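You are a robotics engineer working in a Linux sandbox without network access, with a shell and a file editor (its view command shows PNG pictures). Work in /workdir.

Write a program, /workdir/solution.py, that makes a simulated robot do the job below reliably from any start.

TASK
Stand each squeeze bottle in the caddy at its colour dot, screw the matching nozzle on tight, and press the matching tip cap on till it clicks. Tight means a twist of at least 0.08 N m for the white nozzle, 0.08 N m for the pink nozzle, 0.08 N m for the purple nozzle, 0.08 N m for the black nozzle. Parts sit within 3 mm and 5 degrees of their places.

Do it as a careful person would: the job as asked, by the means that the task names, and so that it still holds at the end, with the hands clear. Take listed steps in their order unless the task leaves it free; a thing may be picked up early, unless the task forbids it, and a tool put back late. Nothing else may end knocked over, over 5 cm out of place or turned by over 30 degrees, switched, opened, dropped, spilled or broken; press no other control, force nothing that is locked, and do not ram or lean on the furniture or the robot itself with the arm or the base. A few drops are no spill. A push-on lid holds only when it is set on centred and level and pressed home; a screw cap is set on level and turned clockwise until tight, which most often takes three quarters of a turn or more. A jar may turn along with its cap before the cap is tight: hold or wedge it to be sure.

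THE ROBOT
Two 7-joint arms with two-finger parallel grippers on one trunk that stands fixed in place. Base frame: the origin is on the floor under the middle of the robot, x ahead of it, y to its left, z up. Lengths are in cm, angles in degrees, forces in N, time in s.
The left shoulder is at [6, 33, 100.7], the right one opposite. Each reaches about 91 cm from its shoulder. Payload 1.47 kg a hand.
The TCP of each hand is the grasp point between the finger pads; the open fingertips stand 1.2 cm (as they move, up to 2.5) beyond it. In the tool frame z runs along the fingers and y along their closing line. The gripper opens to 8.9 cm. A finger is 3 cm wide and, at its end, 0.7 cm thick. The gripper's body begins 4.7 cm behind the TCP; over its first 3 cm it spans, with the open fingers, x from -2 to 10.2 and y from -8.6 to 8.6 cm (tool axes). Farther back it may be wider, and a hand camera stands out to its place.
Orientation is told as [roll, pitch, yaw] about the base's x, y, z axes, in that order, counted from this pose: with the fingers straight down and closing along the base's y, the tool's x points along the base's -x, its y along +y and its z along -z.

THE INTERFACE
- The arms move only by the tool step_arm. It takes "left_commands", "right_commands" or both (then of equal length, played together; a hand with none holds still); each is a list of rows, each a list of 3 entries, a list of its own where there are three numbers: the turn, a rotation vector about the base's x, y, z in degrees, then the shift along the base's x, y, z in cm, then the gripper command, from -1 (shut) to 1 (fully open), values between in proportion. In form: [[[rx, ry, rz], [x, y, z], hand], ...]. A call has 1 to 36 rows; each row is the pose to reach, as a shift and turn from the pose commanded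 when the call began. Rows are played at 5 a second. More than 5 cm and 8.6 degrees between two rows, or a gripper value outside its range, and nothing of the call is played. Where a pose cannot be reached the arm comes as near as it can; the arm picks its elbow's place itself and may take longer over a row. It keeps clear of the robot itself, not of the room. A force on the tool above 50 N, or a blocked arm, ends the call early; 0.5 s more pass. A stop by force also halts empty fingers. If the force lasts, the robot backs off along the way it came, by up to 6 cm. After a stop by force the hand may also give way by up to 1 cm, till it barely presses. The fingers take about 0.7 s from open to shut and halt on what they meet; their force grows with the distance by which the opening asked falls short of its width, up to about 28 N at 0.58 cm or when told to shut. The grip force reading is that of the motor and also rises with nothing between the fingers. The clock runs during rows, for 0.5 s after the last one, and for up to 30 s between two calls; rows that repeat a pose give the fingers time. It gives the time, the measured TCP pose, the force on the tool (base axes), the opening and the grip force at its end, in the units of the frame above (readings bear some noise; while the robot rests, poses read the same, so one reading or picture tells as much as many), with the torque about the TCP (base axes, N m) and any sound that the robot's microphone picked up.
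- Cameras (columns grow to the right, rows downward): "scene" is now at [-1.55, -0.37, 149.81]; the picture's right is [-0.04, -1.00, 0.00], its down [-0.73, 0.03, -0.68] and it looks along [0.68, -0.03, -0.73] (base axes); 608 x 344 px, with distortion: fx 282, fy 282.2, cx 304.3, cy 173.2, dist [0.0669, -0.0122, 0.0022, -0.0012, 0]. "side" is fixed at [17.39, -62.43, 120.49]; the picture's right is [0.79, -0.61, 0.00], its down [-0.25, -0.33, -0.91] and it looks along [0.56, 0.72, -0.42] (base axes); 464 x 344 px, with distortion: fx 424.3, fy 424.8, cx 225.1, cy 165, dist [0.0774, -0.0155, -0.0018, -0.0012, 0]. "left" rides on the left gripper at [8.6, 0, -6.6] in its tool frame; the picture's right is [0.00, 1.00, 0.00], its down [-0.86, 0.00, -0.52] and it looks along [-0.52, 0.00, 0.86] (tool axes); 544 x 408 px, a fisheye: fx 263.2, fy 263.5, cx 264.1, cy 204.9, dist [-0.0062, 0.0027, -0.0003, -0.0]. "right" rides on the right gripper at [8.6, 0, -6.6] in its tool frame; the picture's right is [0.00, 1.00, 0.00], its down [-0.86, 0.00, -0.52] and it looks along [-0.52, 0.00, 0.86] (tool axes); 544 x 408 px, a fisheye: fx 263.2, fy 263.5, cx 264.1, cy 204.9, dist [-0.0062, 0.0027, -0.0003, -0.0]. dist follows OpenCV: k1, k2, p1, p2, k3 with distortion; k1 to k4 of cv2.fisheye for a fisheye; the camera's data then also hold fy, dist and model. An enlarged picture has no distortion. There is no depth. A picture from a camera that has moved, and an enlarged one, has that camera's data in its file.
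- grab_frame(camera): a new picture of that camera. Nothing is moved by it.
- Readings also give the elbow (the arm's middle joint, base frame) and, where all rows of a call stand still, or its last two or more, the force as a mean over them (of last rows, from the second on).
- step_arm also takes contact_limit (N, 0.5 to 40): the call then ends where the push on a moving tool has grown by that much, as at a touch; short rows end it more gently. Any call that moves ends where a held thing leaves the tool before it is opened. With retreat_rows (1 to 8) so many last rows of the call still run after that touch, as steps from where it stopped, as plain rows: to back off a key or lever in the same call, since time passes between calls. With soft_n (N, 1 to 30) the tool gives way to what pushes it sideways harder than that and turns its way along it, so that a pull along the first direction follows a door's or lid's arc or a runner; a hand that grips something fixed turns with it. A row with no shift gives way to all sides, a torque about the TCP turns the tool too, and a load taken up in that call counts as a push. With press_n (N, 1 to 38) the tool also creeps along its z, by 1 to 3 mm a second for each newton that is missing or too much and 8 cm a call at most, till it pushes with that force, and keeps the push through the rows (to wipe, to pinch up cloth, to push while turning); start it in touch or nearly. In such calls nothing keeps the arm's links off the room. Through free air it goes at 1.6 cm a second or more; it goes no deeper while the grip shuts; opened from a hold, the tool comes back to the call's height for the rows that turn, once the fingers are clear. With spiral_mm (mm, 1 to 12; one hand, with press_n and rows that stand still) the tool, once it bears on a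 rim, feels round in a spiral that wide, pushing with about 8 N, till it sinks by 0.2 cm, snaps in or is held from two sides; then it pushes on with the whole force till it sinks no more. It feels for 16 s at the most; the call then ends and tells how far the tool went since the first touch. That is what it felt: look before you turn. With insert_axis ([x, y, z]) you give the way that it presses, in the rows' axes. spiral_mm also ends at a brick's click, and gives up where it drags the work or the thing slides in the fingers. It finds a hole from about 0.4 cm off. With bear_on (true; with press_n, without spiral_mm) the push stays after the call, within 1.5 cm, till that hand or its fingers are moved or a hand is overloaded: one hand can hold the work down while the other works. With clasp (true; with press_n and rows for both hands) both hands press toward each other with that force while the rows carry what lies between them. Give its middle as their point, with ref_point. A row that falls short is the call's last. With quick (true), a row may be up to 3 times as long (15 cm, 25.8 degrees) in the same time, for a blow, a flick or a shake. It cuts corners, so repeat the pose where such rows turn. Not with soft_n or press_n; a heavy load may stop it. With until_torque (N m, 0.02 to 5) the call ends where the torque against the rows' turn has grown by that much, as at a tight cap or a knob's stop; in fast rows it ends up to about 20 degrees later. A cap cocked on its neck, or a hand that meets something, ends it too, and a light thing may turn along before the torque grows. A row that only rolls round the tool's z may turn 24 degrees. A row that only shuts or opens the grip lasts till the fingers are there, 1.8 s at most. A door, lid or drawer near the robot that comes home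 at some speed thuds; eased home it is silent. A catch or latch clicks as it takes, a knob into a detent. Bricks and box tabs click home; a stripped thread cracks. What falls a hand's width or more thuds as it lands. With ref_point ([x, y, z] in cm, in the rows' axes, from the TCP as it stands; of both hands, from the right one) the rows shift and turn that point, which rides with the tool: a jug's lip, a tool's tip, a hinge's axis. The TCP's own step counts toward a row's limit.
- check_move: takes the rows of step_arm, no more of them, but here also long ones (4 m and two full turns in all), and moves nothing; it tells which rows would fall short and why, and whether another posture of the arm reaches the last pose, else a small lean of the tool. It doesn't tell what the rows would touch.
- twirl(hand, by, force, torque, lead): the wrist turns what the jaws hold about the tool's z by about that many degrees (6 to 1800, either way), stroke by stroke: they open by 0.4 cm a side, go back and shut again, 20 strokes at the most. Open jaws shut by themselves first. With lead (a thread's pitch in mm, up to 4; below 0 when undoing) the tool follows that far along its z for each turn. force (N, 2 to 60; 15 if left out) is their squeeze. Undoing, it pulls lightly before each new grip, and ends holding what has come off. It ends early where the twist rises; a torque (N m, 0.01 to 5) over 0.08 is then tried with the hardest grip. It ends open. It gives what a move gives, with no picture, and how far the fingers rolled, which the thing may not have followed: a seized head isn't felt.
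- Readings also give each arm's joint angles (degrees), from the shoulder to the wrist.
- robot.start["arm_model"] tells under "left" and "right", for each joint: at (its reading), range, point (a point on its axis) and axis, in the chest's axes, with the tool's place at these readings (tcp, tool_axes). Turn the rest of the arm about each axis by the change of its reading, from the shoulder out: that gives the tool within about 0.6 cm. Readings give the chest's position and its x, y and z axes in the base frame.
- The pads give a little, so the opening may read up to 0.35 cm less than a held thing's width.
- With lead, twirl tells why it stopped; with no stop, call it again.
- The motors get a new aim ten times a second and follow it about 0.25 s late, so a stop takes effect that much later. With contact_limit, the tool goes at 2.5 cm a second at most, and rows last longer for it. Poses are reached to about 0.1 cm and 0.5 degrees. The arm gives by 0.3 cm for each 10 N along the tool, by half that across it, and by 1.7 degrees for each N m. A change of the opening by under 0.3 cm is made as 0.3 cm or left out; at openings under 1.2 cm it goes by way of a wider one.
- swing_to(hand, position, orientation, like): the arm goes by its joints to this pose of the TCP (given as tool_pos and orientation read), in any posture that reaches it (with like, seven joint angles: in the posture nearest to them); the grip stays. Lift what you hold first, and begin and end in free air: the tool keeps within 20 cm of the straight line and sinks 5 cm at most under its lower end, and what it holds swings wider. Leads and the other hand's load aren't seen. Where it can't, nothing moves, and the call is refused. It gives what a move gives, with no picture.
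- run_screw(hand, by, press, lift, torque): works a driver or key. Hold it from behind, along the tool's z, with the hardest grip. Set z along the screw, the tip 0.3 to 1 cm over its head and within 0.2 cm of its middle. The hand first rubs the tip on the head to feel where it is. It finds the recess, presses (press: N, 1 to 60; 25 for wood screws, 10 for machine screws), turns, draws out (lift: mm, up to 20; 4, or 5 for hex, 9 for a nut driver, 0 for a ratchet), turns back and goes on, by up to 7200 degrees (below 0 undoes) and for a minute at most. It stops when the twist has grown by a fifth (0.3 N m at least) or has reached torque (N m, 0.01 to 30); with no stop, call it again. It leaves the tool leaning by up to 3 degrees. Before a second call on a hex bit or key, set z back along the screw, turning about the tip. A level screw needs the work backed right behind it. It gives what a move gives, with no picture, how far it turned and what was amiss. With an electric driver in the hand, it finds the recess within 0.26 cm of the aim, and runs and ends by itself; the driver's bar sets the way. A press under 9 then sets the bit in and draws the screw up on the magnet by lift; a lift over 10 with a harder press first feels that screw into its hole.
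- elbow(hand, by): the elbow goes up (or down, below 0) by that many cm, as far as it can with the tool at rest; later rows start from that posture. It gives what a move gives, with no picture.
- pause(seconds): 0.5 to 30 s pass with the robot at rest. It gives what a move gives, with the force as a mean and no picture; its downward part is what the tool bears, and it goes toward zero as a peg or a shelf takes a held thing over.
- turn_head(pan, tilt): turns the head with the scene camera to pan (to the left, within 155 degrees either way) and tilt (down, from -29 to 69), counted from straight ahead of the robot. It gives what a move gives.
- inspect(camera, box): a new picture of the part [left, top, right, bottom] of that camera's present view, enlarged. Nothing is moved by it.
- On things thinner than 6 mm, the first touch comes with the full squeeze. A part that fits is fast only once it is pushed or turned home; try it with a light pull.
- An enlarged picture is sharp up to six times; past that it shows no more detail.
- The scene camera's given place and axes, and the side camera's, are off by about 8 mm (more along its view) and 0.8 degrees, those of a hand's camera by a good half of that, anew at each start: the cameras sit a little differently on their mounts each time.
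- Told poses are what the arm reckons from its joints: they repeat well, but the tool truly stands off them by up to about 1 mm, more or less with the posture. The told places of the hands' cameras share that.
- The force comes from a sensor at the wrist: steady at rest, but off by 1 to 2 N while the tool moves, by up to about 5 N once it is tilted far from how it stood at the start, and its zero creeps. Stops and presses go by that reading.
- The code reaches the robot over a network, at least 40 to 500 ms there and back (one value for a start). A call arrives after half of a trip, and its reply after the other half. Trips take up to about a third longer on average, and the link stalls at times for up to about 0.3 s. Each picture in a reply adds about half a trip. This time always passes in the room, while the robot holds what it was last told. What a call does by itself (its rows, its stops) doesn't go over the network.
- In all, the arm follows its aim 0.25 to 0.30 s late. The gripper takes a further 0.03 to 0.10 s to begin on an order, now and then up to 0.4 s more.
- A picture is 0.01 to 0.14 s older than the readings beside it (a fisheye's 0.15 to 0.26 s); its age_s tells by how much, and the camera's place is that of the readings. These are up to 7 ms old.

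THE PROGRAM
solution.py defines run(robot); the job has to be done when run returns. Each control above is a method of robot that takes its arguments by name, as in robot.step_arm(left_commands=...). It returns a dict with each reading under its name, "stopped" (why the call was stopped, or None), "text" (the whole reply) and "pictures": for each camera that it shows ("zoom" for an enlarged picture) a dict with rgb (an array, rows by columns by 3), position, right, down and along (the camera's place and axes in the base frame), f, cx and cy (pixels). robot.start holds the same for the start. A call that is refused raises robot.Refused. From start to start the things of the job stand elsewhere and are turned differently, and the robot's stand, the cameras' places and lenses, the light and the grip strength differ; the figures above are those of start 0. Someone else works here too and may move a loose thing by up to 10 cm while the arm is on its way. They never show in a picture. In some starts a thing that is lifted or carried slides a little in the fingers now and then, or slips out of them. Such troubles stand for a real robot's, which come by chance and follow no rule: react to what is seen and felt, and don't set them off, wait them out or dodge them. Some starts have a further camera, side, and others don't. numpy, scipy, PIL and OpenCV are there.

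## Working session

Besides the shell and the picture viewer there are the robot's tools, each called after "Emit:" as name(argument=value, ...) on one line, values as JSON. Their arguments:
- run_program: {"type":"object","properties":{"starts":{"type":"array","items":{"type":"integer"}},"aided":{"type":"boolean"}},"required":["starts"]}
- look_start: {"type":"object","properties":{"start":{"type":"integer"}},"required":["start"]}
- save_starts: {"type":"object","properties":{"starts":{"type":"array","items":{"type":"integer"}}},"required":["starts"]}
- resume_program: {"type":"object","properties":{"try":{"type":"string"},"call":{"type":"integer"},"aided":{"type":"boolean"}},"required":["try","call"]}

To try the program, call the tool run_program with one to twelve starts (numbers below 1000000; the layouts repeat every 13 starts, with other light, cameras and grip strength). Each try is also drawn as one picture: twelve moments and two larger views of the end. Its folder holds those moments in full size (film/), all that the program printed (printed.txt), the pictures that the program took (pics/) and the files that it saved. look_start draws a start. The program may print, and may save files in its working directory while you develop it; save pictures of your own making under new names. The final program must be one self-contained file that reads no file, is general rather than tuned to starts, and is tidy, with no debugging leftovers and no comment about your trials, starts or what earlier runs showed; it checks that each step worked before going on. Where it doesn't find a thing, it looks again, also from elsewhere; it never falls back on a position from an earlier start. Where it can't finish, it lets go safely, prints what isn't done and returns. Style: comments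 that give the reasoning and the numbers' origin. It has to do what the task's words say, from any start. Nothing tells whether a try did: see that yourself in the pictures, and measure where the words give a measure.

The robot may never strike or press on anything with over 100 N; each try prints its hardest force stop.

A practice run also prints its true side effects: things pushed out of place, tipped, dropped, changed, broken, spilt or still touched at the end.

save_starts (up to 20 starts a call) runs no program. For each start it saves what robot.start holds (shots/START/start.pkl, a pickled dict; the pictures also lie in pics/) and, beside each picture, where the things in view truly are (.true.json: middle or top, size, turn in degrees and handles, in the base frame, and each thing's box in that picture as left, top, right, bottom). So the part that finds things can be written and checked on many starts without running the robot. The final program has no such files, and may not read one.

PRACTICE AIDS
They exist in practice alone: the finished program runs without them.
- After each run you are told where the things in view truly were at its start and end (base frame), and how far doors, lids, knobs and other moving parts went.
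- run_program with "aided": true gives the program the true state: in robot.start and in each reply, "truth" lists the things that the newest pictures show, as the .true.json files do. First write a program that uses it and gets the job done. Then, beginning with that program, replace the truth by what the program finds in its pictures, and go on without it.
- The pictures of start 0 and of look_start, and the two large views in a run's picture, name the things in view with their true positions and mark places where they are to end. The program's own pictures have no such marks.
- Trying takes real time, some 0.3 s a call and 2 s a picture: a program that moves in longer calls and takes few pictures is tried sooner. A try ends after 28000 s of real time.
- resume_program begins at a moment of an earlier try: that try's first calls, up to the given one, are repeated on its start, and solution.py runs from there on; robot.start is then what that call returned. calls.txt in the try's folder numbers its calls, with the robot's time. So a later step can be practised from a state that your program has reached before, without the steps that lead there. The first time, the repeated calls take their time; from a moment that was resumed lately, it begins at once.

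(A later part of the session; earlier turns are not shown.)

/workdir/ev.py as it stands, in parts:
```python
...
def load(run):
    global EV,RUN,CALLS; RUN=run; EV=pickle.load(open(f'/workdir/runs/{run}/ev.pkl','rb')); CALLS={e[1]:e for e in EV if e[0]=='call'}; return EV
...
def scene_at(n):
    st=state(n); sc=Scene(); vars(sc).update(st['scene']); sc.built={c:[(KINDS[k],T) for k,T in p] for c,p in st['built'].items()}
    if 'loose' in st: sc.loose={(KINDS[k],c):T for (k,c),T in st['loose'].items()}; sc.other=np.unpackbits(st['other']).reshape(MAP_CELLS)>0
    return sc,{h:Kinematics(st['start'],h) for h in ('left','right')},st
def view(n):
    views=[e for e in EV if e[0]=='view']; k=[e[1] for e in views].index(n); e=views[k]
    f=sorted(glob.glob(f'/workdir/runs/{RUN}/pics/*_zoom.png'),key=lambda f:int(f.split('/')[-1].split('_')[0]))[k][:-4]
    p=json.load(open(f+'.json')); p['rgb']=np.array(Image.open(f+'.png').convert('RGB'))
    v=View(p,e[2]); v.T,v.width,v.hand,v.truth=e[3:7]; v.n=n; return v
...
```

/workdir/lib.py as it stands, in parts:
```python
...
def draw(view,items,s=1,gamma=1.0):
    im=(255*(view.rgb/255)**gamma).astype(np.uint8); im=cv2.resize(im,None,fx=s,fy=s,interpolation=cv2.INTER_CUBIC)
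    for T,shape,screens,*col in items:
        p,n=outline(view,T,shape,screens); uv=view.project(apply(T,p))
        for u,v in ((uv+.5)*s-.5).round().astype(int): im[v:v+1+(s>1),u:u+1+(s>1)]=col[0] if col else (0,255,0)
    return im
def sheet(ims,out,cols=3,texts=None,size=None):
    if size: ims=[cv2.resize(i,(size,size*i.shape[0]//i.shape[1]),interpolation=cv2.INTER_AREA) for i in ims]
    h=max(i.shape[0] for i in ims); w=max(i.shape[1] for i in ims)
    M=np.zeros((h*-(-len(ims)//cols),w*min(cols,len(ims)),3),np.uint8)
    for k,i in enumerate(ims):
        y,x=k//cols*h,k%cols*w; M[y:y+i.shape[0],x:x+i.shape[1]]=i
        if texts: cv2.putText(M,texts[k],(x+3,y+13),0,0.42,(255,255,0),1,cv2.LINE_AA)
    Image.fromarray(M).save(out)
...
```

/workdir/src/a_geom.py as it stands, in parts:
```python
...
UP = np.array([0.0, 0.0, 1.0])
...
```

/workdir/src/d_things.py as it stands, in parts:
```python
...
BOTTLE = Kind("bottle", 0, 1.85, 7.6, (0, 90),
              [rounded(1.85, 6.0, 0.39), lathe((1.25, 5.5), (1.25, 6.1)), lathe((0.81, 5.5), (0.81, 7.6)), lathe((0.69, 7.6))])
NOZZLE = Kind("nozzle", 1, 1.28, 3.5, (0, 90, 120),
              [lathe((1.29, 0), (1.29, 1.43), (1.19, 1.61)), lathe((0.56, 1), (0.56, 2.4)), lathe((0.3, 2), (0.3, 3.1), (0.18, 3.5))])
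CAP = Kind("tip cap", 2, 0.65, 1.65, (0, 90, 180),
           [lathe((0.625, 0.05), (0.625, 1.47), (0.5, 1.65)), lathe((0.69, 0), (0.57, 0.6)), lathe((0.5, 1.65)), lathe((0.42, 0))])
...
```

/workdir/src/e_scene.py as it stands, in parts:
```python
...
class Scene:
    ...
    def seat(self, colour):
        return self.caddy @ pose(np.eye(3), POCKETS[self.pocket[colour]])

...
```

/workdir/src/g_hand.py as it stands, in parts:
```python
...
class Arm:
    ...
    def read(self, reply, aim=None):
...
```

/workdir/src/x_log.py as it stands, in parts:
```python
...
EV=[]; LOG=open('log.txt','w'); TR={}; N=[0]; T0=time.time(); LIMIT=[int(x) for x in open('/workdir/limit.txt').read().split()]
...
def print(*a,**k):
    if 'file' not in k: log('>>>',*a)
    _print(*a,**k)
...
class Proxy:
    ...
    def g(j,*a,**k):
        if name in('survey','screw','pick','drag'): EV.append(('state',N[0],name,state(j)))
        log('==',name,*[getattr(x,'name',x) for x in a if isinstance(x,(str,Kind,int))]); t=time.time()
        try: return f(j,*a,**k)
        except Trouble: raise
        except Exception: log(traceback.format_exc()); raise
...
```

```bash
cd /workdir && cat > /tmp/q.py <<'E'
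exec(open('/workdir/ev.py').read())
ims=[];tx=[]
for run,n0,kind,col in (('022_start1',351,NOZZLE,'white'),('022_start1',208,BOTTLE,'pink'),('022_start11',167,BOTTLE,'black'),('022_start2',136,BOTTLE,'white'),('022_start2',170,BOTTLE,'pink'),('022_start2',109,BOTTLE,'black'),('022_start4',148,BOTTLE,'white'),('022_start4',417,NOZZLE,'pink'),('022_start1',956,CAP,'purple')):
    load(run); sc,_,_=scene_at(n0+15); g=sc.seat(col)[:3,3]+UP*4
    c=[e for e in EV if e[0]=='rec' and n0<e[1]<n0+900 and e[2]==kind.name and e[6]==col and math.dist(e[3][:2],g[:2])<6]
    print(run,kind.name,col,[(e[1],round(e[3][2]-kind.length/2-74,1),round(e[4],2)) for e in c[:14]])
    for e in c[:2]:
        v=view(e[1]); ims.append(draw(v,[(e[5],kind.shape,[])] if e[5] is not None else [],1,.8)); tx.append(f'{run[4:]} {e[1]} {e[4]:.2f}')
sheet(ims,'v/m.png',6,tx,260)
E
python /tmp/q.py; n=$(grep -n "INJECT m 0.51" runs/022_start4/log.txt | head -1 | cut -d: -f1); sed -n "$n,$((n+14))p" runs/022_start4/log.txt | cut -c1-250; grep -B4 -A4 "no longer" runs/022_start1/log.txt | head -20 | cut -c1-250
```

```text
022_start1 nozzle white [(365, np.float64(3.1), np.float64(0.38)), (485, np.float64(3.1), np.float64(0.49)), (487, np.float64(7.9), np.float64(0.35)), (488, np.float64(3.0), np.float64(0.28)), (489, np.float64(3.0), np.float64(0.32)), (490, np.float64(3.0), np.float64(0.36)), (596, np.float64(3.1), np.float64(0.38)), (602, np.float64(7.9), np.float64(0.36)), (603, np.float64(3.0), np.float64(0.4)), (604, np.float64(3.0), np.float64(0.41)), (605, np.float64(3.0), np.float64(0.06)), (628, np.float64(3.1), np.float64(0.4)), (634, np.float64(7.9), np.float64(0.36)), (635, np.float64(3.0), np.float64(0.25))]
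022_start1 bottle pink [(218, np.float64(3.1), np.float64(0.5)), (227, np.float64(3.1), np.float64(0.41)), (228, np.float64(0.8), np.float64(0.61))]
022_start11 bottle black [(177, np.float64(0.0), np.float64(0.54)), (178, np.float64(3.1), np.float64(0.5)), (187, np.float64(0.0), np.float64(0.17)), (188, np.float64(3.1), np.float64(0.17)), (189, np.float64(3.1), np.float64(0.29)), (190, np.float64(3.1), 0.0), (191, np.float64(1.0), np.float64(0.36)), (200, np.float64(0.0), np.float64(0.18)), (201, np.float64(1.0), np.float64(0.28)), (210, np.float64(0.0), np.float64(0.51)), (211, np.float64(3.1), np.float64(0.51)), (212, np.float64(1.0), np.float64(0.31)), (221, np.float64(0.0), np.float64(0.18)), (222, np.float64(3.1), np.float64(0.29))]
022_start2 bottle white [(144, np.float64(0.0), np.float64(0.45)), (145, np.float64(3.1), np.float64(0.51)), (179, np.float64(0.0), np.float64(0.56)), (180, np.float64(3.1), np.float64(0.59)), (188, np.float64(0.9), np.float64(0.38))]
022_start2 bottle pink [(214, np.float64(0.9), np.float64(0.39)), (252, np.float64(1.0), np.float64(0.39)), (262, np.float64(3.1), np.float64(0.47)), (263, np.float64(1.0), np.float64(0.31)), (273, np.float64(1.0), np.float64(0.32)), (283, np.float64(1.0), np.float64(0.39)), (293, np.float64(3.1), np.float64(0.47)), (294, np.float64(1.0), np.float64(0.31)), (304, np.float64(1.0), np.float64(0.33)), (314, np.float64(1.0), np.float64(0.39)), (324, np.float64(3.1), np.float64(0.46)), (325, np.float64(1.0), np.float64(0.31)), (336, np.float64(1.0), np.float64(0.32)), (346, np.float64(1.0), np.float64(0.39))]
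022_start2 bottle black [(117, np.float64(3.1), np.float64(0.37)), (150, np.float64(3.1), np.float64(0.39)), (151, np.float64(0.9), np.float64(0.37)), (189, np.float64(3.1), np.float64(0.4)), (190, np.float64(0.9), np.float64(0.42)), (215, np.float64(3.1), np.float64(0.4)), (216, np.float64(0.9), np.float64(0.39)), (253, np.float64(3.1), np.float64(0.4)), (254, np.float64(1.0), np.float64(0.39)), (264, np.float64(3.1), np.float64(0.36)), (265, np.float64(1.0), np.float64(0.22)), (274, np.float64(3.1), np.float64(0.46)), (275, np.float64(1.0), np.float64(0.36)), (284, np.float64(3.1), np.float64(0.4))]
022_start4 bottle white [(157, np.float64(3.1), np.float64(0.48)), (163, np.float64(3.1), np.float64(0.4)), (192, np.float64(3.1), np.float64(0.45)), (199, np.float64(0.9), np.float64(0.34)), (215, np.float64(3.1), np.float64(0.55)), (222, np.float64(0.9), np.float64(0.4)), (236, np.float64(3.1), 0.0), (240, np.float64(0.9), np.float64(0.35)), (249, np.float64(3.1), np.float64(0.38)), (257, np.float64(0.9), np.float64(0.32)), (274, np.float64(3.1), np.float64(0.55)), (281, np.float64(0.9), np.float64(0.41)), (306, np.float64(3.1), np.float64(0.57)), (313, np.float64(0.9), np.float64(0.46))]
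022_start4 nozzle pink [(556, np.float64(8.1), 0.0), (557, np.float64(3.2), np.float64(0.18)), (558, np.float64(3.2), np.float64(0.14)), (559, np.float64(3.2), np.float64(0.07)), (568, np.float64(8.1), np.float64(0.71)), (569, np.float64(3.2), np.float64(0.2)), (570, np.float64(3.2), np.float64(0.2)), (571, np.float64(3.2), np.float64(0.15))]
022_start1 tip cap purple [(979, np.float64(3.1), np.float64(0.71)), (1032, np.float64(3.1), np.float64(0.68)), (1084, np.float64(3.1), np.float64(0.69)), (1106, np.float64(3.1), np.float64(0.64))]
 177 >>> INJECT m 0.51
 178 222s st l 5 [78.33 -4.63 87.37] w 3.69 F [ 0.86 -0.41 -1.96] Mz 0.02   
 179 224s st l 1 [78.35 -4.64 87.38] w 4.32 F [ 0.55 -0.32 -1.17] Mz 0.02   
 180 225s st l 3 [78.35 -4.64 87.38] w 4.32 F [ 0.58 -0.32 -1.02] Mz 0.01   
 181 226s st l 1 [78.35 -4.66 87.55] w 0.0 F [ 0.24 -0.26  0.89] Mz -0.02   
 181 >>> trouble: the bottle is no longer between the fingers
 181 == survey
 182 227s sw l 0 [76.45 -3.2  84.17] w 0.0 F [-1.   1.9 -6.9] Mz -0.14 dq 43  ['stopped (left hand): the held thing left the tool; the commanded pose is now the measured one']
 182 >>> trouble: the left arm was stopped on its way
 182 == survey
 183 229s sw l 0 [ 57.69   0.81 102.67] w 0.0 F [ 0.4 -0.4 -0.6] Mz 0.01 dq 2  
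 184 230s sw l 0 [ 53.5    1.68 106.71] w 0.0 F [ 0.6 -0.6 -0.3] Mz 0.01 dq 0  
 185 231s st l 3 [ 53.52   1.68 106.68] w 0.0 F [ 0.44 -0.51 -0.56] Mz 0.01   
 186 233s st l 1 [ 53.52   1.69 106.67] w 8.88 F [ 0.44 -0.5  -0.56] Mz 0.02   
 188    fit find_caddy caddy 0.78 moved 0.41 0.2 bottle caddy err [ 0.43 -0.04  0.12] tilt 0.0/0 yaw -0.6
  49 63s st r 1 [53.55 25.55 80.26] w 3.68 F [0.41 0.   0.01] Mz 0.03   
  50 64s st r 4 [53.51 25.51 83.3 ] w 1.77 F [ 0.35 -0.13  0.15] Mz 0.03   ['stopped in row 4 (right hand): the held thing left the tool; the commanded pose is now the measured one']
  51 65s st r 1 [53.51 25.51 83.3 ] w 5.08 F [ 0.58  0.08 -0.26] Mz 0.04   
  52 67s st r 4 [53.5  25.49 86.24] w 5.08 F [ 0.35  0.05 -0.08] Mz 0.03   
  52 >>> trouble: the bottle is no longer between the fingers
  52 == survey
  53 68s sw r 0 [53.42 11.51 96.49] w 5.08 F [0.5 0.  0.4] Mz 0.01 dq 0  
  54 70s sw r 0 [ 53.53  -2.55 106.7 ] w 5.08 F [0.2 0.  0. ] Mz -0.01 dq 2  
  55 71s st r 3 [ 53.48  -2.45 106.68] w 5.08 F [ 0.26 -0.11  0.1 ] Mz 0.01   
--
 113 156s st l 1 [56.26 -8.41 80.25] w 3.68 F [ 0.3  -0.28 -0.36] Mz 0.08   
 114 158s st l 4 [56.12 -8.43 83.33] w 0.39 F [0.01 0.05 0.17] Mz 0.05   ['stopped in row 4 (left hand): the held thing left the tool; the commanded pose is now the measured one']
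 115 159s st l 1 [56.12 -8.42 83.29] w 5.13 F [ 0.32 -0.15 -0.31] Mz 0.04   
 116 160s st l 4 [56.24 -8.36 86.24] w 5.13 F [ 0.26 -0.25 -0.26] Mz 0.07   
 116 >>> trouble: the bottle is no longer between the fingers
 116 == survey
 117 162s sw l 0 [54.95  3.21 95.52] w 5.13 F [ 0.2 -0.2 -0.9] Mz 0.04 dq 1  
 118 164s sw l 0 [ 53.91  12.44 102.92] w 5.13 F [ 0.5 -0.2 -0.4] Mz 0.03 dq 3  
 119 165s sw l 0 [ 53.47  16.98 106.69] w 5.13 F [ 0.2 -0.5 -0.8] Mz 0.03 dq 2  
--
```

View /workdir/v/m.png

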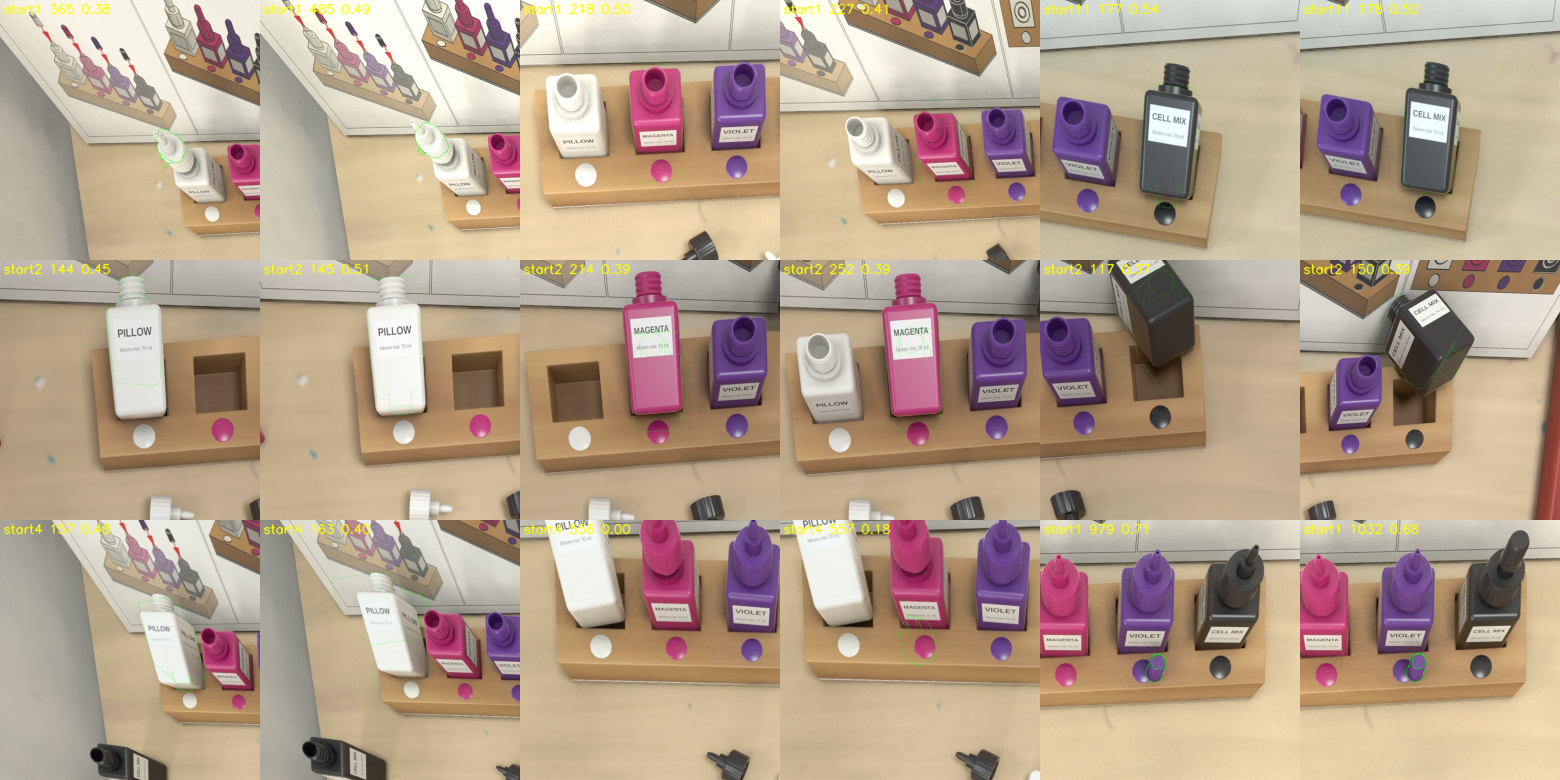

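```bash
cd /workdir && wc -l src/*.py && cat src/h_job.py
```

```text
    89 src/a_geom.py
   130 src/b_arm.py
   157 src/c_fit.py
   148 src/d_things.py
   237 src/e_scene.py
   382 src/f_move.py
   152 src/g_hand.py
   454 src/h_job.py
   137 src/k0.py
   119 src/x_dev.py
   132 src/x_log.py
  2137 total
# ---------------------------------------------------------------- the job

TRIES = 8               # attempts allowed for each part in each of the two rounds
ASIDE = (0, -14, 8)     # after a trouble, the next look is taken from the next of these places (cm to the left)
PITCH = 0.3             # of the nozzles' thread
RUN_DOWN = 0.75         # how far a nozzle sinks from being set on to being tight: two and a half turns
TIGHT = 0.18            # N m: the 0.08 asked for, plus the most that the reading shows on a nozzle that still runs freely
# How far over its seat a part first meets the rim of the pocket, the neck or the tip; and how far over it it may stop.
ENTRY = {BOTTLE: (2.3, 0.4), NOZZLE: (0.4, 0.25), CAP: (1.15, 0.45)}
# Where to try a part that lands on the rim. A pocket leaves 0.1 cm a side, and the pictures are about as good as that;
# they are worst along the line of sight, which is roughly x.
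DITHER = 0.13 * np.array([(0, 0, 0), (-1, 0, 0), (1, 0, 0), (0, 1, 0), (0, -1, 0), (-2, 0, 0), (-1, 1, 0), (-1, -1, 0), (1, 1, 0), (1, -1, 0)])


class Job:
    def __init__(self, robot):
        self.arms = {hand: Arm(robot, hand) for hand in ("left", "right")}
        self.arm = self.arms["right"]               # the one at work; the other is parked
        self.scene = Scene()
        self.planner = Planner(self.scene, {hand: arm.kin for hand, arm in self.arms.items()})
        self.wood = None                            # the table's colour
        self.parked = set()
        self.turned = dict.fromkeys(COLOURS, 0.0)   # how far each nozzle has been turned
        self.tight = set()
        self.balked = collections.Counter()         # (kind, colour): how often running a part could not be taken
        self.troubles = 0
        self.in_doubt = False                       # whether the parts in the caddy have to be checked

    # -------- getting about

    def room(self, blocks):
        arm, = (arm for arm in self.arms.values() if arm is not self.arm)
        centres, radii, _, _ = arm.kin.balls(arm.q)
        hand = hand_balls(arm.width)
        other = np.vstack([centres[0], apply(arm.T, hand[:, :3])]), np.r_[radii, hand[:, 3]]
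        return Room(self.arm.kin, blocks, self.arm.width, self.arm.held, other)

    def go(self, poses, stances=None):
        """Bring the tool to the first pose, in a posture from which straight moves lead through the others.
        A swing may end in another posture than the one asked for: then see whether that will do, or plan anew."""
        arm, room = self.arm, self.room(self.scene.blocks())
        stances = stances or room.stances(poses)
        for _ in range(5):
            hops = room.route(arm.q, poses[0], stances, arm.held is not None) if stances else None
            if hops is None:
                break
            for q in hops:
                arm.swing(q)
                if np.abs(arm.q - q).max() > 15:
                    break
            if q is hops[-1]:
                if np.abs(arm.q - q).max() <= 15 or room.through(arm.q, poses) < math.inf:
                    return arm.reach(poses[0])
                stances = [stance for stance in stances if np.abs(stance[1] - q).max() > 1]
        raise Trouble(f"the {arm.hand} arm finds no clear way")

    def park(self):
        side = 1 if self.arm.hand == "left" else -1
        self.go([pose(tool_axes(20 * side, 15), [33, 48 * side, 110])])
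        self.parked.add(self.arm.hand)

    def overlook(self, x, y, lean):
        """Hold the camera 42 cm over the table, within the 17 cm of the middle that both arms reach; returns its y."""
        R, y = tool_axes(0, lean), np.clip(y + ASIDE[self.troubles % len(ASIDE)], -17, 17)
        self.go([pose(R, [x, y, TABLE + 42] - R @ MOUNT[:3, 3])])
        return y

    def use(self, hand):
        for other in self.arms.keys() - self.parked - {hand}:
            self.arm = self.arms[other]
            self.park()
        self.arm = self.arms[hand]
        self.parked.discard(hand)
        if self.arm.mount is None:
            self.overlook(60, 0, 55)        # with the bright table behind the dark fingers
            self.arm.calibrate()
        return self.arm

    # -------- looking

    def survey(self):
        """Look at the whole table, since anything on it may have been moved."""
        scene, arm = self.scene, self.use(self.arm.hand)
        y = 8 if scene.left is None else scene.left - 26
        self.overlook(59, y, 22)
        arm.jaws(FULL_OPEN)
        view, shown = mosaic([arm.zoom(box, arm.T @ arm.mount) for box in SURVEY_BOXES])
        self.wood = np.median(view.smooth[(np.abs(MAP_X - 63) < 9) & (np.abs(MAP_Y - y) < 12)], axis=0)
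        scene.update(view, self.wood, ~shown | covered(view, arm.screens()))
        if self.in_doubt:
            self.audit()
        for kind, colour in itertools.product((BOTTLE, NOZZLE, CAP), COLOURS):     # large parts first, as they may hide small ones
            if len(scene.built[colour]) <= kind.level:
                self.find(kind, colour)

    def find(self, kind, colour):
        """The pose of a loose part, or None; the hand is where the survey was taken."""
        def examine(spot):
            view = self.arm.look(spot, max(5, kind.length))
            # Close-ups are exposed differently, so colours are judged by the wood that they show themselves.
            wood = tints(view.smooth, self.wood)["wood"]
            wood = np.median(view.smooth[wood], axis=0) if wood.mean() > 0.15 else self.wood
            trust = np.where(self.scene.painted(view), 0.5, 1.0)
            masks = {name: mask * trust for name, mask in tints(view.smooth, wood).items()}
            return recognise(view, masks, kind, colour, spot, self.scene.screens())

        if (kind, colour) not in self.scene.loose:
            self.scene.search(kind, colour, examine)
        return self.scene.loose.get((kind, colour))

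    def audit(self):
        """Check the top part of each stack; one that is not there but on the table has to be fitted again."""
        for colour, parts in self.scene.built.items():
            if parts and fit(parts[-1][1], [self.sight(len(parts) - 1, colour)], np.eye(3) * 0.7)[1] < 0.3:
                kind = parts[-1][0]
                print(f"the {colour} {kind.name} is not clearly seen in its place")
                if self.find(kind, colour) is not None:
                    parts.pop()
                    if kind is NOZZLE:
                        self.tight.discard(colour)
        self.in_doubt = False

    def close_look(self, kind, T):
        """The pose of a loose part from the hand just over it, or None. From afar its turn may have been misjudged, and
        the small parts look much alike however they rest."""
        spot = apply(T, kind.middle)
        sights = [(self.arm.look(spot, 0.6 * kind.length + 1.5), kind.shape, self.arm.screens() + self.scene.screens())]
        guesses = [turned(T, UP * a, spot) for a in ((0, 14, -14) if kind is BOTTLE or lies(T) else (0,))]
        if kind is not BOTTLE:
            others = [kind.resting(spot, az, tilt, kind.ground(T)) for tilt in kind.tilts for az in range(0, 360, 30 if tilt % 180 else 360)]
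            guesses += [other for other in others if other[:3, 2] @ T[:3, 2] < 0.9]
        fits = [fit(guess, sights, FLAT * 0.8, [UP * 10] if kind is BOTTLE or lies(guess) else [], kind.middle) for guess in guesses]
        seen, edges = max(fits, key=lambda result: result[1])
        return seen if edges > 0.35 else None       # a true pose scores over 0.5, the bare table under 0.3

    def sight(self, level, colour):
        """A close-up of the caddy (level -1) or of a part in it, as `fit` takes it."""
        arm, scene = self.arm, self.scene
        screens = arm.screens() + ([(arm.T @ arm.held[1], arm.held[0].shape)] if arm.held else [])
        if level < 0:
            return arm.look(scene.seat(colour)[:3, 3] + UP * 2, 8), CADDY_MARKS, screens + scene.standing()
        kind, T = scene.built[colour][level]
        screens += [part for part in scene.standing() if part[0] is not T] + [(scene.caddy, CADDY_BODY)]
        return arm.look(apply(T, UP * kind.length * 0.7), 0.4 * kind.length + 1.8), kind.shape, screens

    def locate(self, level, colour, sights):
        """Correct the pose of the caddy (level -1) or of a part in it."""
        scene = self.scene
        kind, T = scene.built[colour][level] if level >= 0 else (None, scene.caddy)
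        found, edges = fit(T, sights, np.diag([0.7, 0.7, 0.06]), [UP * (5 if kind else 1)] if level < 1 else [])
        if edges < (0.3 if kind else 0.55):
            raise Trouble(f"the {colour} {kind.name if kind else 'pocket'} is not seen in its place")
        if kind:
            scene.built[colour][level] = kind, found
        else:
            scene.caddy = found

    # -------- moving parts

    def hover(self, kind, colour, hand, poses, opening, stances):
        """Bring the hand over a loose part. Returns its pose as it was seen from afar, and as it is seen from there."""
        self.use(hand).jaws(opening)
        self.go(poses, stances)
        T = self.scene.loose.pop((kind, colour))
        return T, self.close_look(kind, T)

    def pick(self, kind, colour, hand, tool, opening, stances):
        self.balked[kind, colour] += 1
        T, seen = self.hover(kind, colour, hand, descent(tool), opening, stances)
        if seen is None:
            raise Trouble(f"the {colour} {kind.name} is not where it was")
        if apart(seen, T)[1] > 30:
            self.scene.loose[kind, colour] = seen
            raise Trouble(f"the {colour} {kind.name} points another way than it seemed")
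        arm, tool = self.arm, seen @ np.linalg.inv(T) @ tool
        # The neighbours' places are from afar, hence up to half a centimetre off.
        if self.room(self.scene.blocks()).hand_gap(tool) < -0.6:
            raise Trouble(f"there is less room round the {colour} {kind.name} than it seemed")
        arm.reach(shifted(tool, UP * HOVER))
        try:
            if not arm.lands(tool):
                raise Trouble(f"the fingers touched something on their way down to the {colour} {kind.name}")
            arm.grip(kind, seen)
            arm.line(shifted(tool, UP * 3))
        except Trouble:
            self.planner.failed.append(tool)
            arm.jaws(opening)
            arm.line(shifted(tool, UP * HOVER))
            raise
        self.balked[kind, colour] = self.scene.missed[kind, colour] = 0

    def drag(self, kind, colour, hand, poses, opening, stances):
        """Draw a part that cannot be taken where it is into the open, by whatever hold there is. The next look at the
        table tells what came of it."""
        T, seen = self.hover(kind, colour, hand, poses, opening, stances)
        error = np.zeros(3) if seen is None else (apply(seen, kind.middle) - apply(T, kind.middle)) * [1, 1, 0]
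        arm, (over, _, tool, *pull) = self.arm, (shifted(P, error) for P in poses)
        self.planner.failed.append(tool)
        try:
            # The fingers pass what hems the part in by a millimetre; where they land on it, try a little further out.
            for out in np.outer((0, 0.15, 0.3, 0.5), unit((pull[-1] - tool)[:3, 3] * [1, 1, 0])):
                arm.reach(shifted(over, out))
                if arm.lands(shifted(tool, out)):
                    arm.jaws(0)
                    break
            if not 0.4 < arm.width < opening - 0.3:
                raise Trouble(f"the fingers get no hold of the {colour} {kind.name}")
            any(arm.touches(shifted(P, out), 0.4) for P in pull)
        finally:
            arm.jaws(opening)
            arm.line(shifted(arm.aim, UP * (over[2, 3] - arm.aim[2, 3])))
        self.balked[kind, colour] = 0

    def put_down(self, kind, rests):
        """Set the held part on the table, at the first of these poses that can be reached."""
        arm = self.arm
        for rest in rests:
            ways = self.planner.settings(arm.hand, kind, rest, arm.held[1], self.scene.blocks())
            if ways:
                tool, stances = min(ways, key=lambda way: effort(arm.q, way[1]))
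                self.go(descent(tool), stances)
                arm.line(shifted(tool, UP * 1.5))
                arm.touches(shifted(tool, -UP * 0.2), 0.15)
                arm.release()
                return arm.line(shifted(tool, UP * HOVER))
        raise Trouble(f"there is no place to put the {kind.name} down")

    def let_go(self):
        """Put down what the hand holds, on a free part of the table."""
        if self.arm.held is not None:
            kind, grip = self.arm.held
            spots = self.planner.clearings(kind, self.scene.blocks())
            ways = [(0, 0)], [(az, 90) for az in (0, 45, -45, 90, -90, 180)]
            self.put_down(kind, [kind.resting(spot, *way) for group in (ways if grip[2, 2] < -0.5 else ways[::-1])
                                 for spot in spots for way in group])

    def place(self, kind, colour):
        """Carry the held part to its place and seat it there."""
        arm = self.arm

        def tool_at(goal):
            """The tool's pose with the part in its place as now known, turned as the goal is."""
            now = self.scene.goal(kind, colour)
            turn = wrap(azimuth(now[:3, 0]) - azimuth(goal[:3, 0]), 90) if kind is BOTTLE else 0
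            return pose(rot(UP * turn) @ goal[:3, :3], now[:3, 3]) @ np.linalg.inv(arm.held[1])

        for _ in range(4):
            ways = self.planner.placings(arm.hand, kind, colour, arm.held[1])
            if not ways:
                raise Trouble(f"the {colour} {kind.name} cannot reach its place as it is held")
            goal, stances = min(ways, key=lambda way: effort(arm.q, way[1]))
            self.go(approach(tool_at(goal)), stances)
            if arm.review_grip()[1] > 5:
                continue
            sights = [self.sight(kind.level - 1, colour)]
            self.locate(kind.level - 1, colour, sights)
            back, _, above, _ = approach(tool_at(goal))
            arm.reach(above)
            try:
                arm.review_grip()
                self.locate(kind.level - 1, colour, sights + [self.sight(kind.level - 1, colour)])
                tool = self.seat(kind, tool_at(goal))
                if tool is not None:
                    self.scene.built[colour].append((kind, tool @ arm.held[1]))
                    arm.release()
            finally:
                arm.line(above)
                arm.line(back)
            if arm.held is None:
                return self.locate(kind.level, colour, [self.sight(kind.level, colour)])
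        raise Trouble(f"the {colour} {kind.name} does not go into its place")

    def seat(self, kind, aim):
        """Lower the held part till it is felt to sit at the right height; a cap is then pressed home. Returns the tool's
        pose with the part seated, or None."""
        arm, (entry, play) = self.arm, ENTRY[kind]
        for offset in DITHER:
            tool = shifted(aim, offset)
            arm.reach(shifted(tool, UP * (entry + 0.6)))
            if not arm.touches(shifted(tool, -UP * 0.8), 0.15):
                return None
            if arm.T[2, 3] - tool[2, 3] < play:
                return tool if kind is not CAP or self.press_home() else None
            arm.line(shifted(tool, UP * (entry + 0.6)))
        return None

    def press_home(self):
        """Press on in steps of about 3 N till the cap clicks, which takes some 10 N."""
        arm, touch = self.arm, self.arm.force[2]
        for _ in range(12):
            if "snap" in arm.text or arm.force[2] - touch > 24:
                break
            arm.line(shifted(arm.aim, -UP * 0.3))
        return "snap" in arm.text

    def screw(self, colour):
        """Turn the nozzle clockwise, stroke by stroke, till it is tight. The square pocket keeps the bottle still."""
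        built = self.scene.built[colour]
        height = built[0][1][2, 3] + SEAT[NOZZLE] - RUN_DOWN
        foot = np.r_[built[1][1][:2, 3], height + 0.15]
        plan = self.planner.strokes(colour, foot, self.arm.hand)
        if not plan:
            raise Trouble(f"there is no room to turn the {colour} nozzle")
        hand, lean, az, sweep, stances = plan
        arm = self.use(hand)
        arm.jaws(STROKE_OPENING)
        self.go(stroke(foot, az, lean, sweep), stances)
        self.locate(1, colour, [self.sight(1, colour)])
        foot[:2] = built[1][1][:2, 3]
        over, start, *_ = stroke(foot, az, lean, sweep)
        arm.reach(over)
        try:
            if not arm.lands(start):
                raise Trouble(f"the fingers touched something on their way down to the {colour} nozzle")
            twist = self.run_down(colour, start, foot, sweep)
        finally:
            arm.release()
            arm.line(shifted(arm.aim, UP * HOVER))
            built[1] = NOZZLE, pose(built[1][1][:3, :3], [*foot[:2], height + max(0, RUN_DOWN - PITCH * self.turned[colour] / 360)])
        # A nozzle that jams on its thread would feel tight too, but after fewer turns, and stand higher.
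        seen, edges = fit(built[1][1], [self.sight(1, colour)], np.diag([0.2, 0.2, 0.8]))
        if edges < 0.3 or (seen[2, 3] > height + RUN_DOWN / 2 and built[1][1][2, 3] > height + RUN_DOWN / 4):
            raise Trouble(f"the {colour} nozzle is not seen right down on its bottle")
        built[1] = NOZZLE, pose(seen[:3, :3], [*foot[:2], height])
        print(f"{colour} nozzle: turned by {self.turned[colour]:.0f} degrees, to a twist of {twist:.2f} N m")
        self.tight.add(colour)

    def run_down(self, colour, start, foot, sweep):
        """Strokes from the pose `start` about the upright through `foot`; returns the twist reached."""
        def at(angle):
            return shifted(turned(start, -UP * angle, foot), -UP * PITCH * angle / 360)

        arm, met, before = self.arm, False, 0.0
        room, full = self.room(self.scene.blocks(without=colour)), 360 * RUN_DOWN / PITCH
        for _ in range(round(1.3 * full / sweep) + 12):
            if room.through(arm.q, [at(a) for a in np.linspace(0, sweep, 6)]) == math.inf:
                raise Trouble("the elbow has wandered, so that a stroke would not be clear")
            free, near = arm.twist(foot), self.turned[colour] > full - 200
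            arm.grip(NOZZLE, self.scene.built[colour][1][1])
            if met:
                # A stop by torque lets the arm go slack, so the twist is measured at rest; it grows 0.03 N m a degree.
                for angle in np.arange(2, 24, 2):
                    arm.play([at(angle)])
                    rise = arm.twist(foot) - free
                    if rise > TIGHT + 0.03 or (angle > 12 and rise < 0.08):
                        break
            else:
                # Slowly near the end, since a stop takes effect a quarter of a second late. Before that the limit is
                # wider, because the reading drifts by 0.1 N m as the wrist turns.
                rows = math.ceil(sweep / (3 if near else 6))
                arm.play([at(sweep * (i + 1) / rows) for i in range(rows)], until_torque=0.22 if near else 0.35)
            angle, twist, met = apart(arm.T, start)[1], arm.twist(foot), arm.stopped is not None
            self.turned[colour] += angle
            arm.release()
            twist -= arm.twist(foot)
            # A weak grip slips at little more than TIGHT; the noise does not reach 0.13 twice running.
            if twist > TIGHT or min(twist, before) > 0.13:
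                return twist
            met, before = met or (near and twist > 0.11), twist
            arm.play([at(a) for a in np.linspace(angle, 0, 2 + int(angle / 8))[1:]])
        raise Trouble(f"the {colour} nozzle does not come tight in {self.turned[colour]:.0f} degrees")

    # -------- the order of the work

    def due(self, kind, colour):
        """Whether this part is the next that its bottle lacks."""
        count = len(self.scene.built[colour])
        if kind is NOZZLE:
            return count in (1, 2) and colour not in self.tight
        return count == kind.level and (kind is BOTTLE or colour in self.tight)

    def fetch(self, kind, colour, direct):
        """Bring a loose part to its place by the plan `direct`, or else to where there will be such a plan."""
        T, blocks = self.scene.loose[kind, colour], self.scene.blocks(taking=(kind, colour))
        balked = self.balked[kind, colour] % 4
        if balked < 2 and direct[0] < math.inf:
            self.pick(kind, colour, *direct[1:])
            if kind is NOZZLE:
                self.turned[colour] = 0.0
            self.place(kind, colour)
            print(f"{colour} {kind.name}: in place")
        elif balked < 2 and (plan := self.planner.detour(kind, colour, T, blocks)):
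            self.pick(kind, colour, *plan[:4])
            self.put_down(kind, plan[4:])
            print(f"{colour} {kind.name}: moved to where it can be taken")
        else:
            self.balked[kind, colour] += 1
            plan = self.planner.dragging(kind, T, blocks) if balked else None
            if plan is None:
                del self.scene.loose[kind, colour]          # perhaps misjudged, so look at it afresh
                raise Trouble(f"there is no way to take the {colour} {kind.name}")
            self.drag(kind, colour, *plan)
            print(f"{colour} {kind.name}: drawn into the open")

    def fit_all(self, kind):
        scene, tries = self.scene, collections.Counter()
        while colours := [colour for colour in COLOURS if self.due(kind, colour) and tries[colour] < TRIES]:
            try:
                self.let_go()
                self.survey()
                due = [colour for colour in colours if self.due(kind, colour)]
                begun = [colour for colour in due if len(scene.built[colour]) > kind.level]
                if begun:
                    colours = begun[:1]
                else:
                    # The part that is easiest to take goes first, which makes room round the others.
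                    plans = {colour: self.planner.direct(kind, colour, scene.loose[kind, colour], scene.blocks(taking=(kind, colour)),
                                                         self.arm.hand) for colour in due if (kind, colour) in scene.loose}
                    if not plans:
                        raise Trouble(f"no {' or '.join(colours)} {kind.name} is in sight")
                    colours = [min(plans, key=lambda colour: (plans[colour][0], tries[colour]))]
                    self.fetch(kind, colours[0], plans[colours[0]])
                if kind is NOZZLE and len(scene.built[colours[0]]) > 1:
                    self.screw(colours[0])
            except Trouble as trouble:
                print(f"trouble: {trouble}")
                self.troubles, self.in_doubt = self.troubles + 1, True
            tries.update(colours)

    def undone(self, colour):
        count = len(self.scene.built[colour])
        steps = {"bottle stood in the caddy": count > 0, "nozzle screwed tight": colour in self.tight, "tip cap pressed on": count > 2}
        return [step for step, done in steps.items() if not done]

    def work(self):
        """All bottles, then all nozzles, then all caps; a second round is for what a last look shows to be missing."""
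        for _ in range(2):
            for kind in (BOTTLE, NOZZLE, CAP):
                self.fit_all(kind)
            self.let_go()
            self.in_doubt = True
            self.survey()
            if not any(self.undone(colour) for colour in COLOURS):
                return

    def set_down_here(self):
        """The last resort for a part that is still held: lower it till it touches, and open the jaws."""
        arm, over = self.arm, self.arm.T
        if arm.held is not None:
            arm.touches(shifted(over, UP * (TABLE - over[2, 3])), 0.5)
            arm.release()
            arm.line(over)


def run(robot):
    job = Job(robot)
    for step in (job.work, job.let_go, job.set_down_here, job.park):
        try:
            step()
        except (Trouble, robot.Refused) as trouble:
            print(f"trouble: {trouble}")
    for colour in COLOURS:
        undone = job.undone(colour)
        print(f"{colour}: NOT DONE: {', '.join(undone)}" if undone else f"{colour}: done")
```

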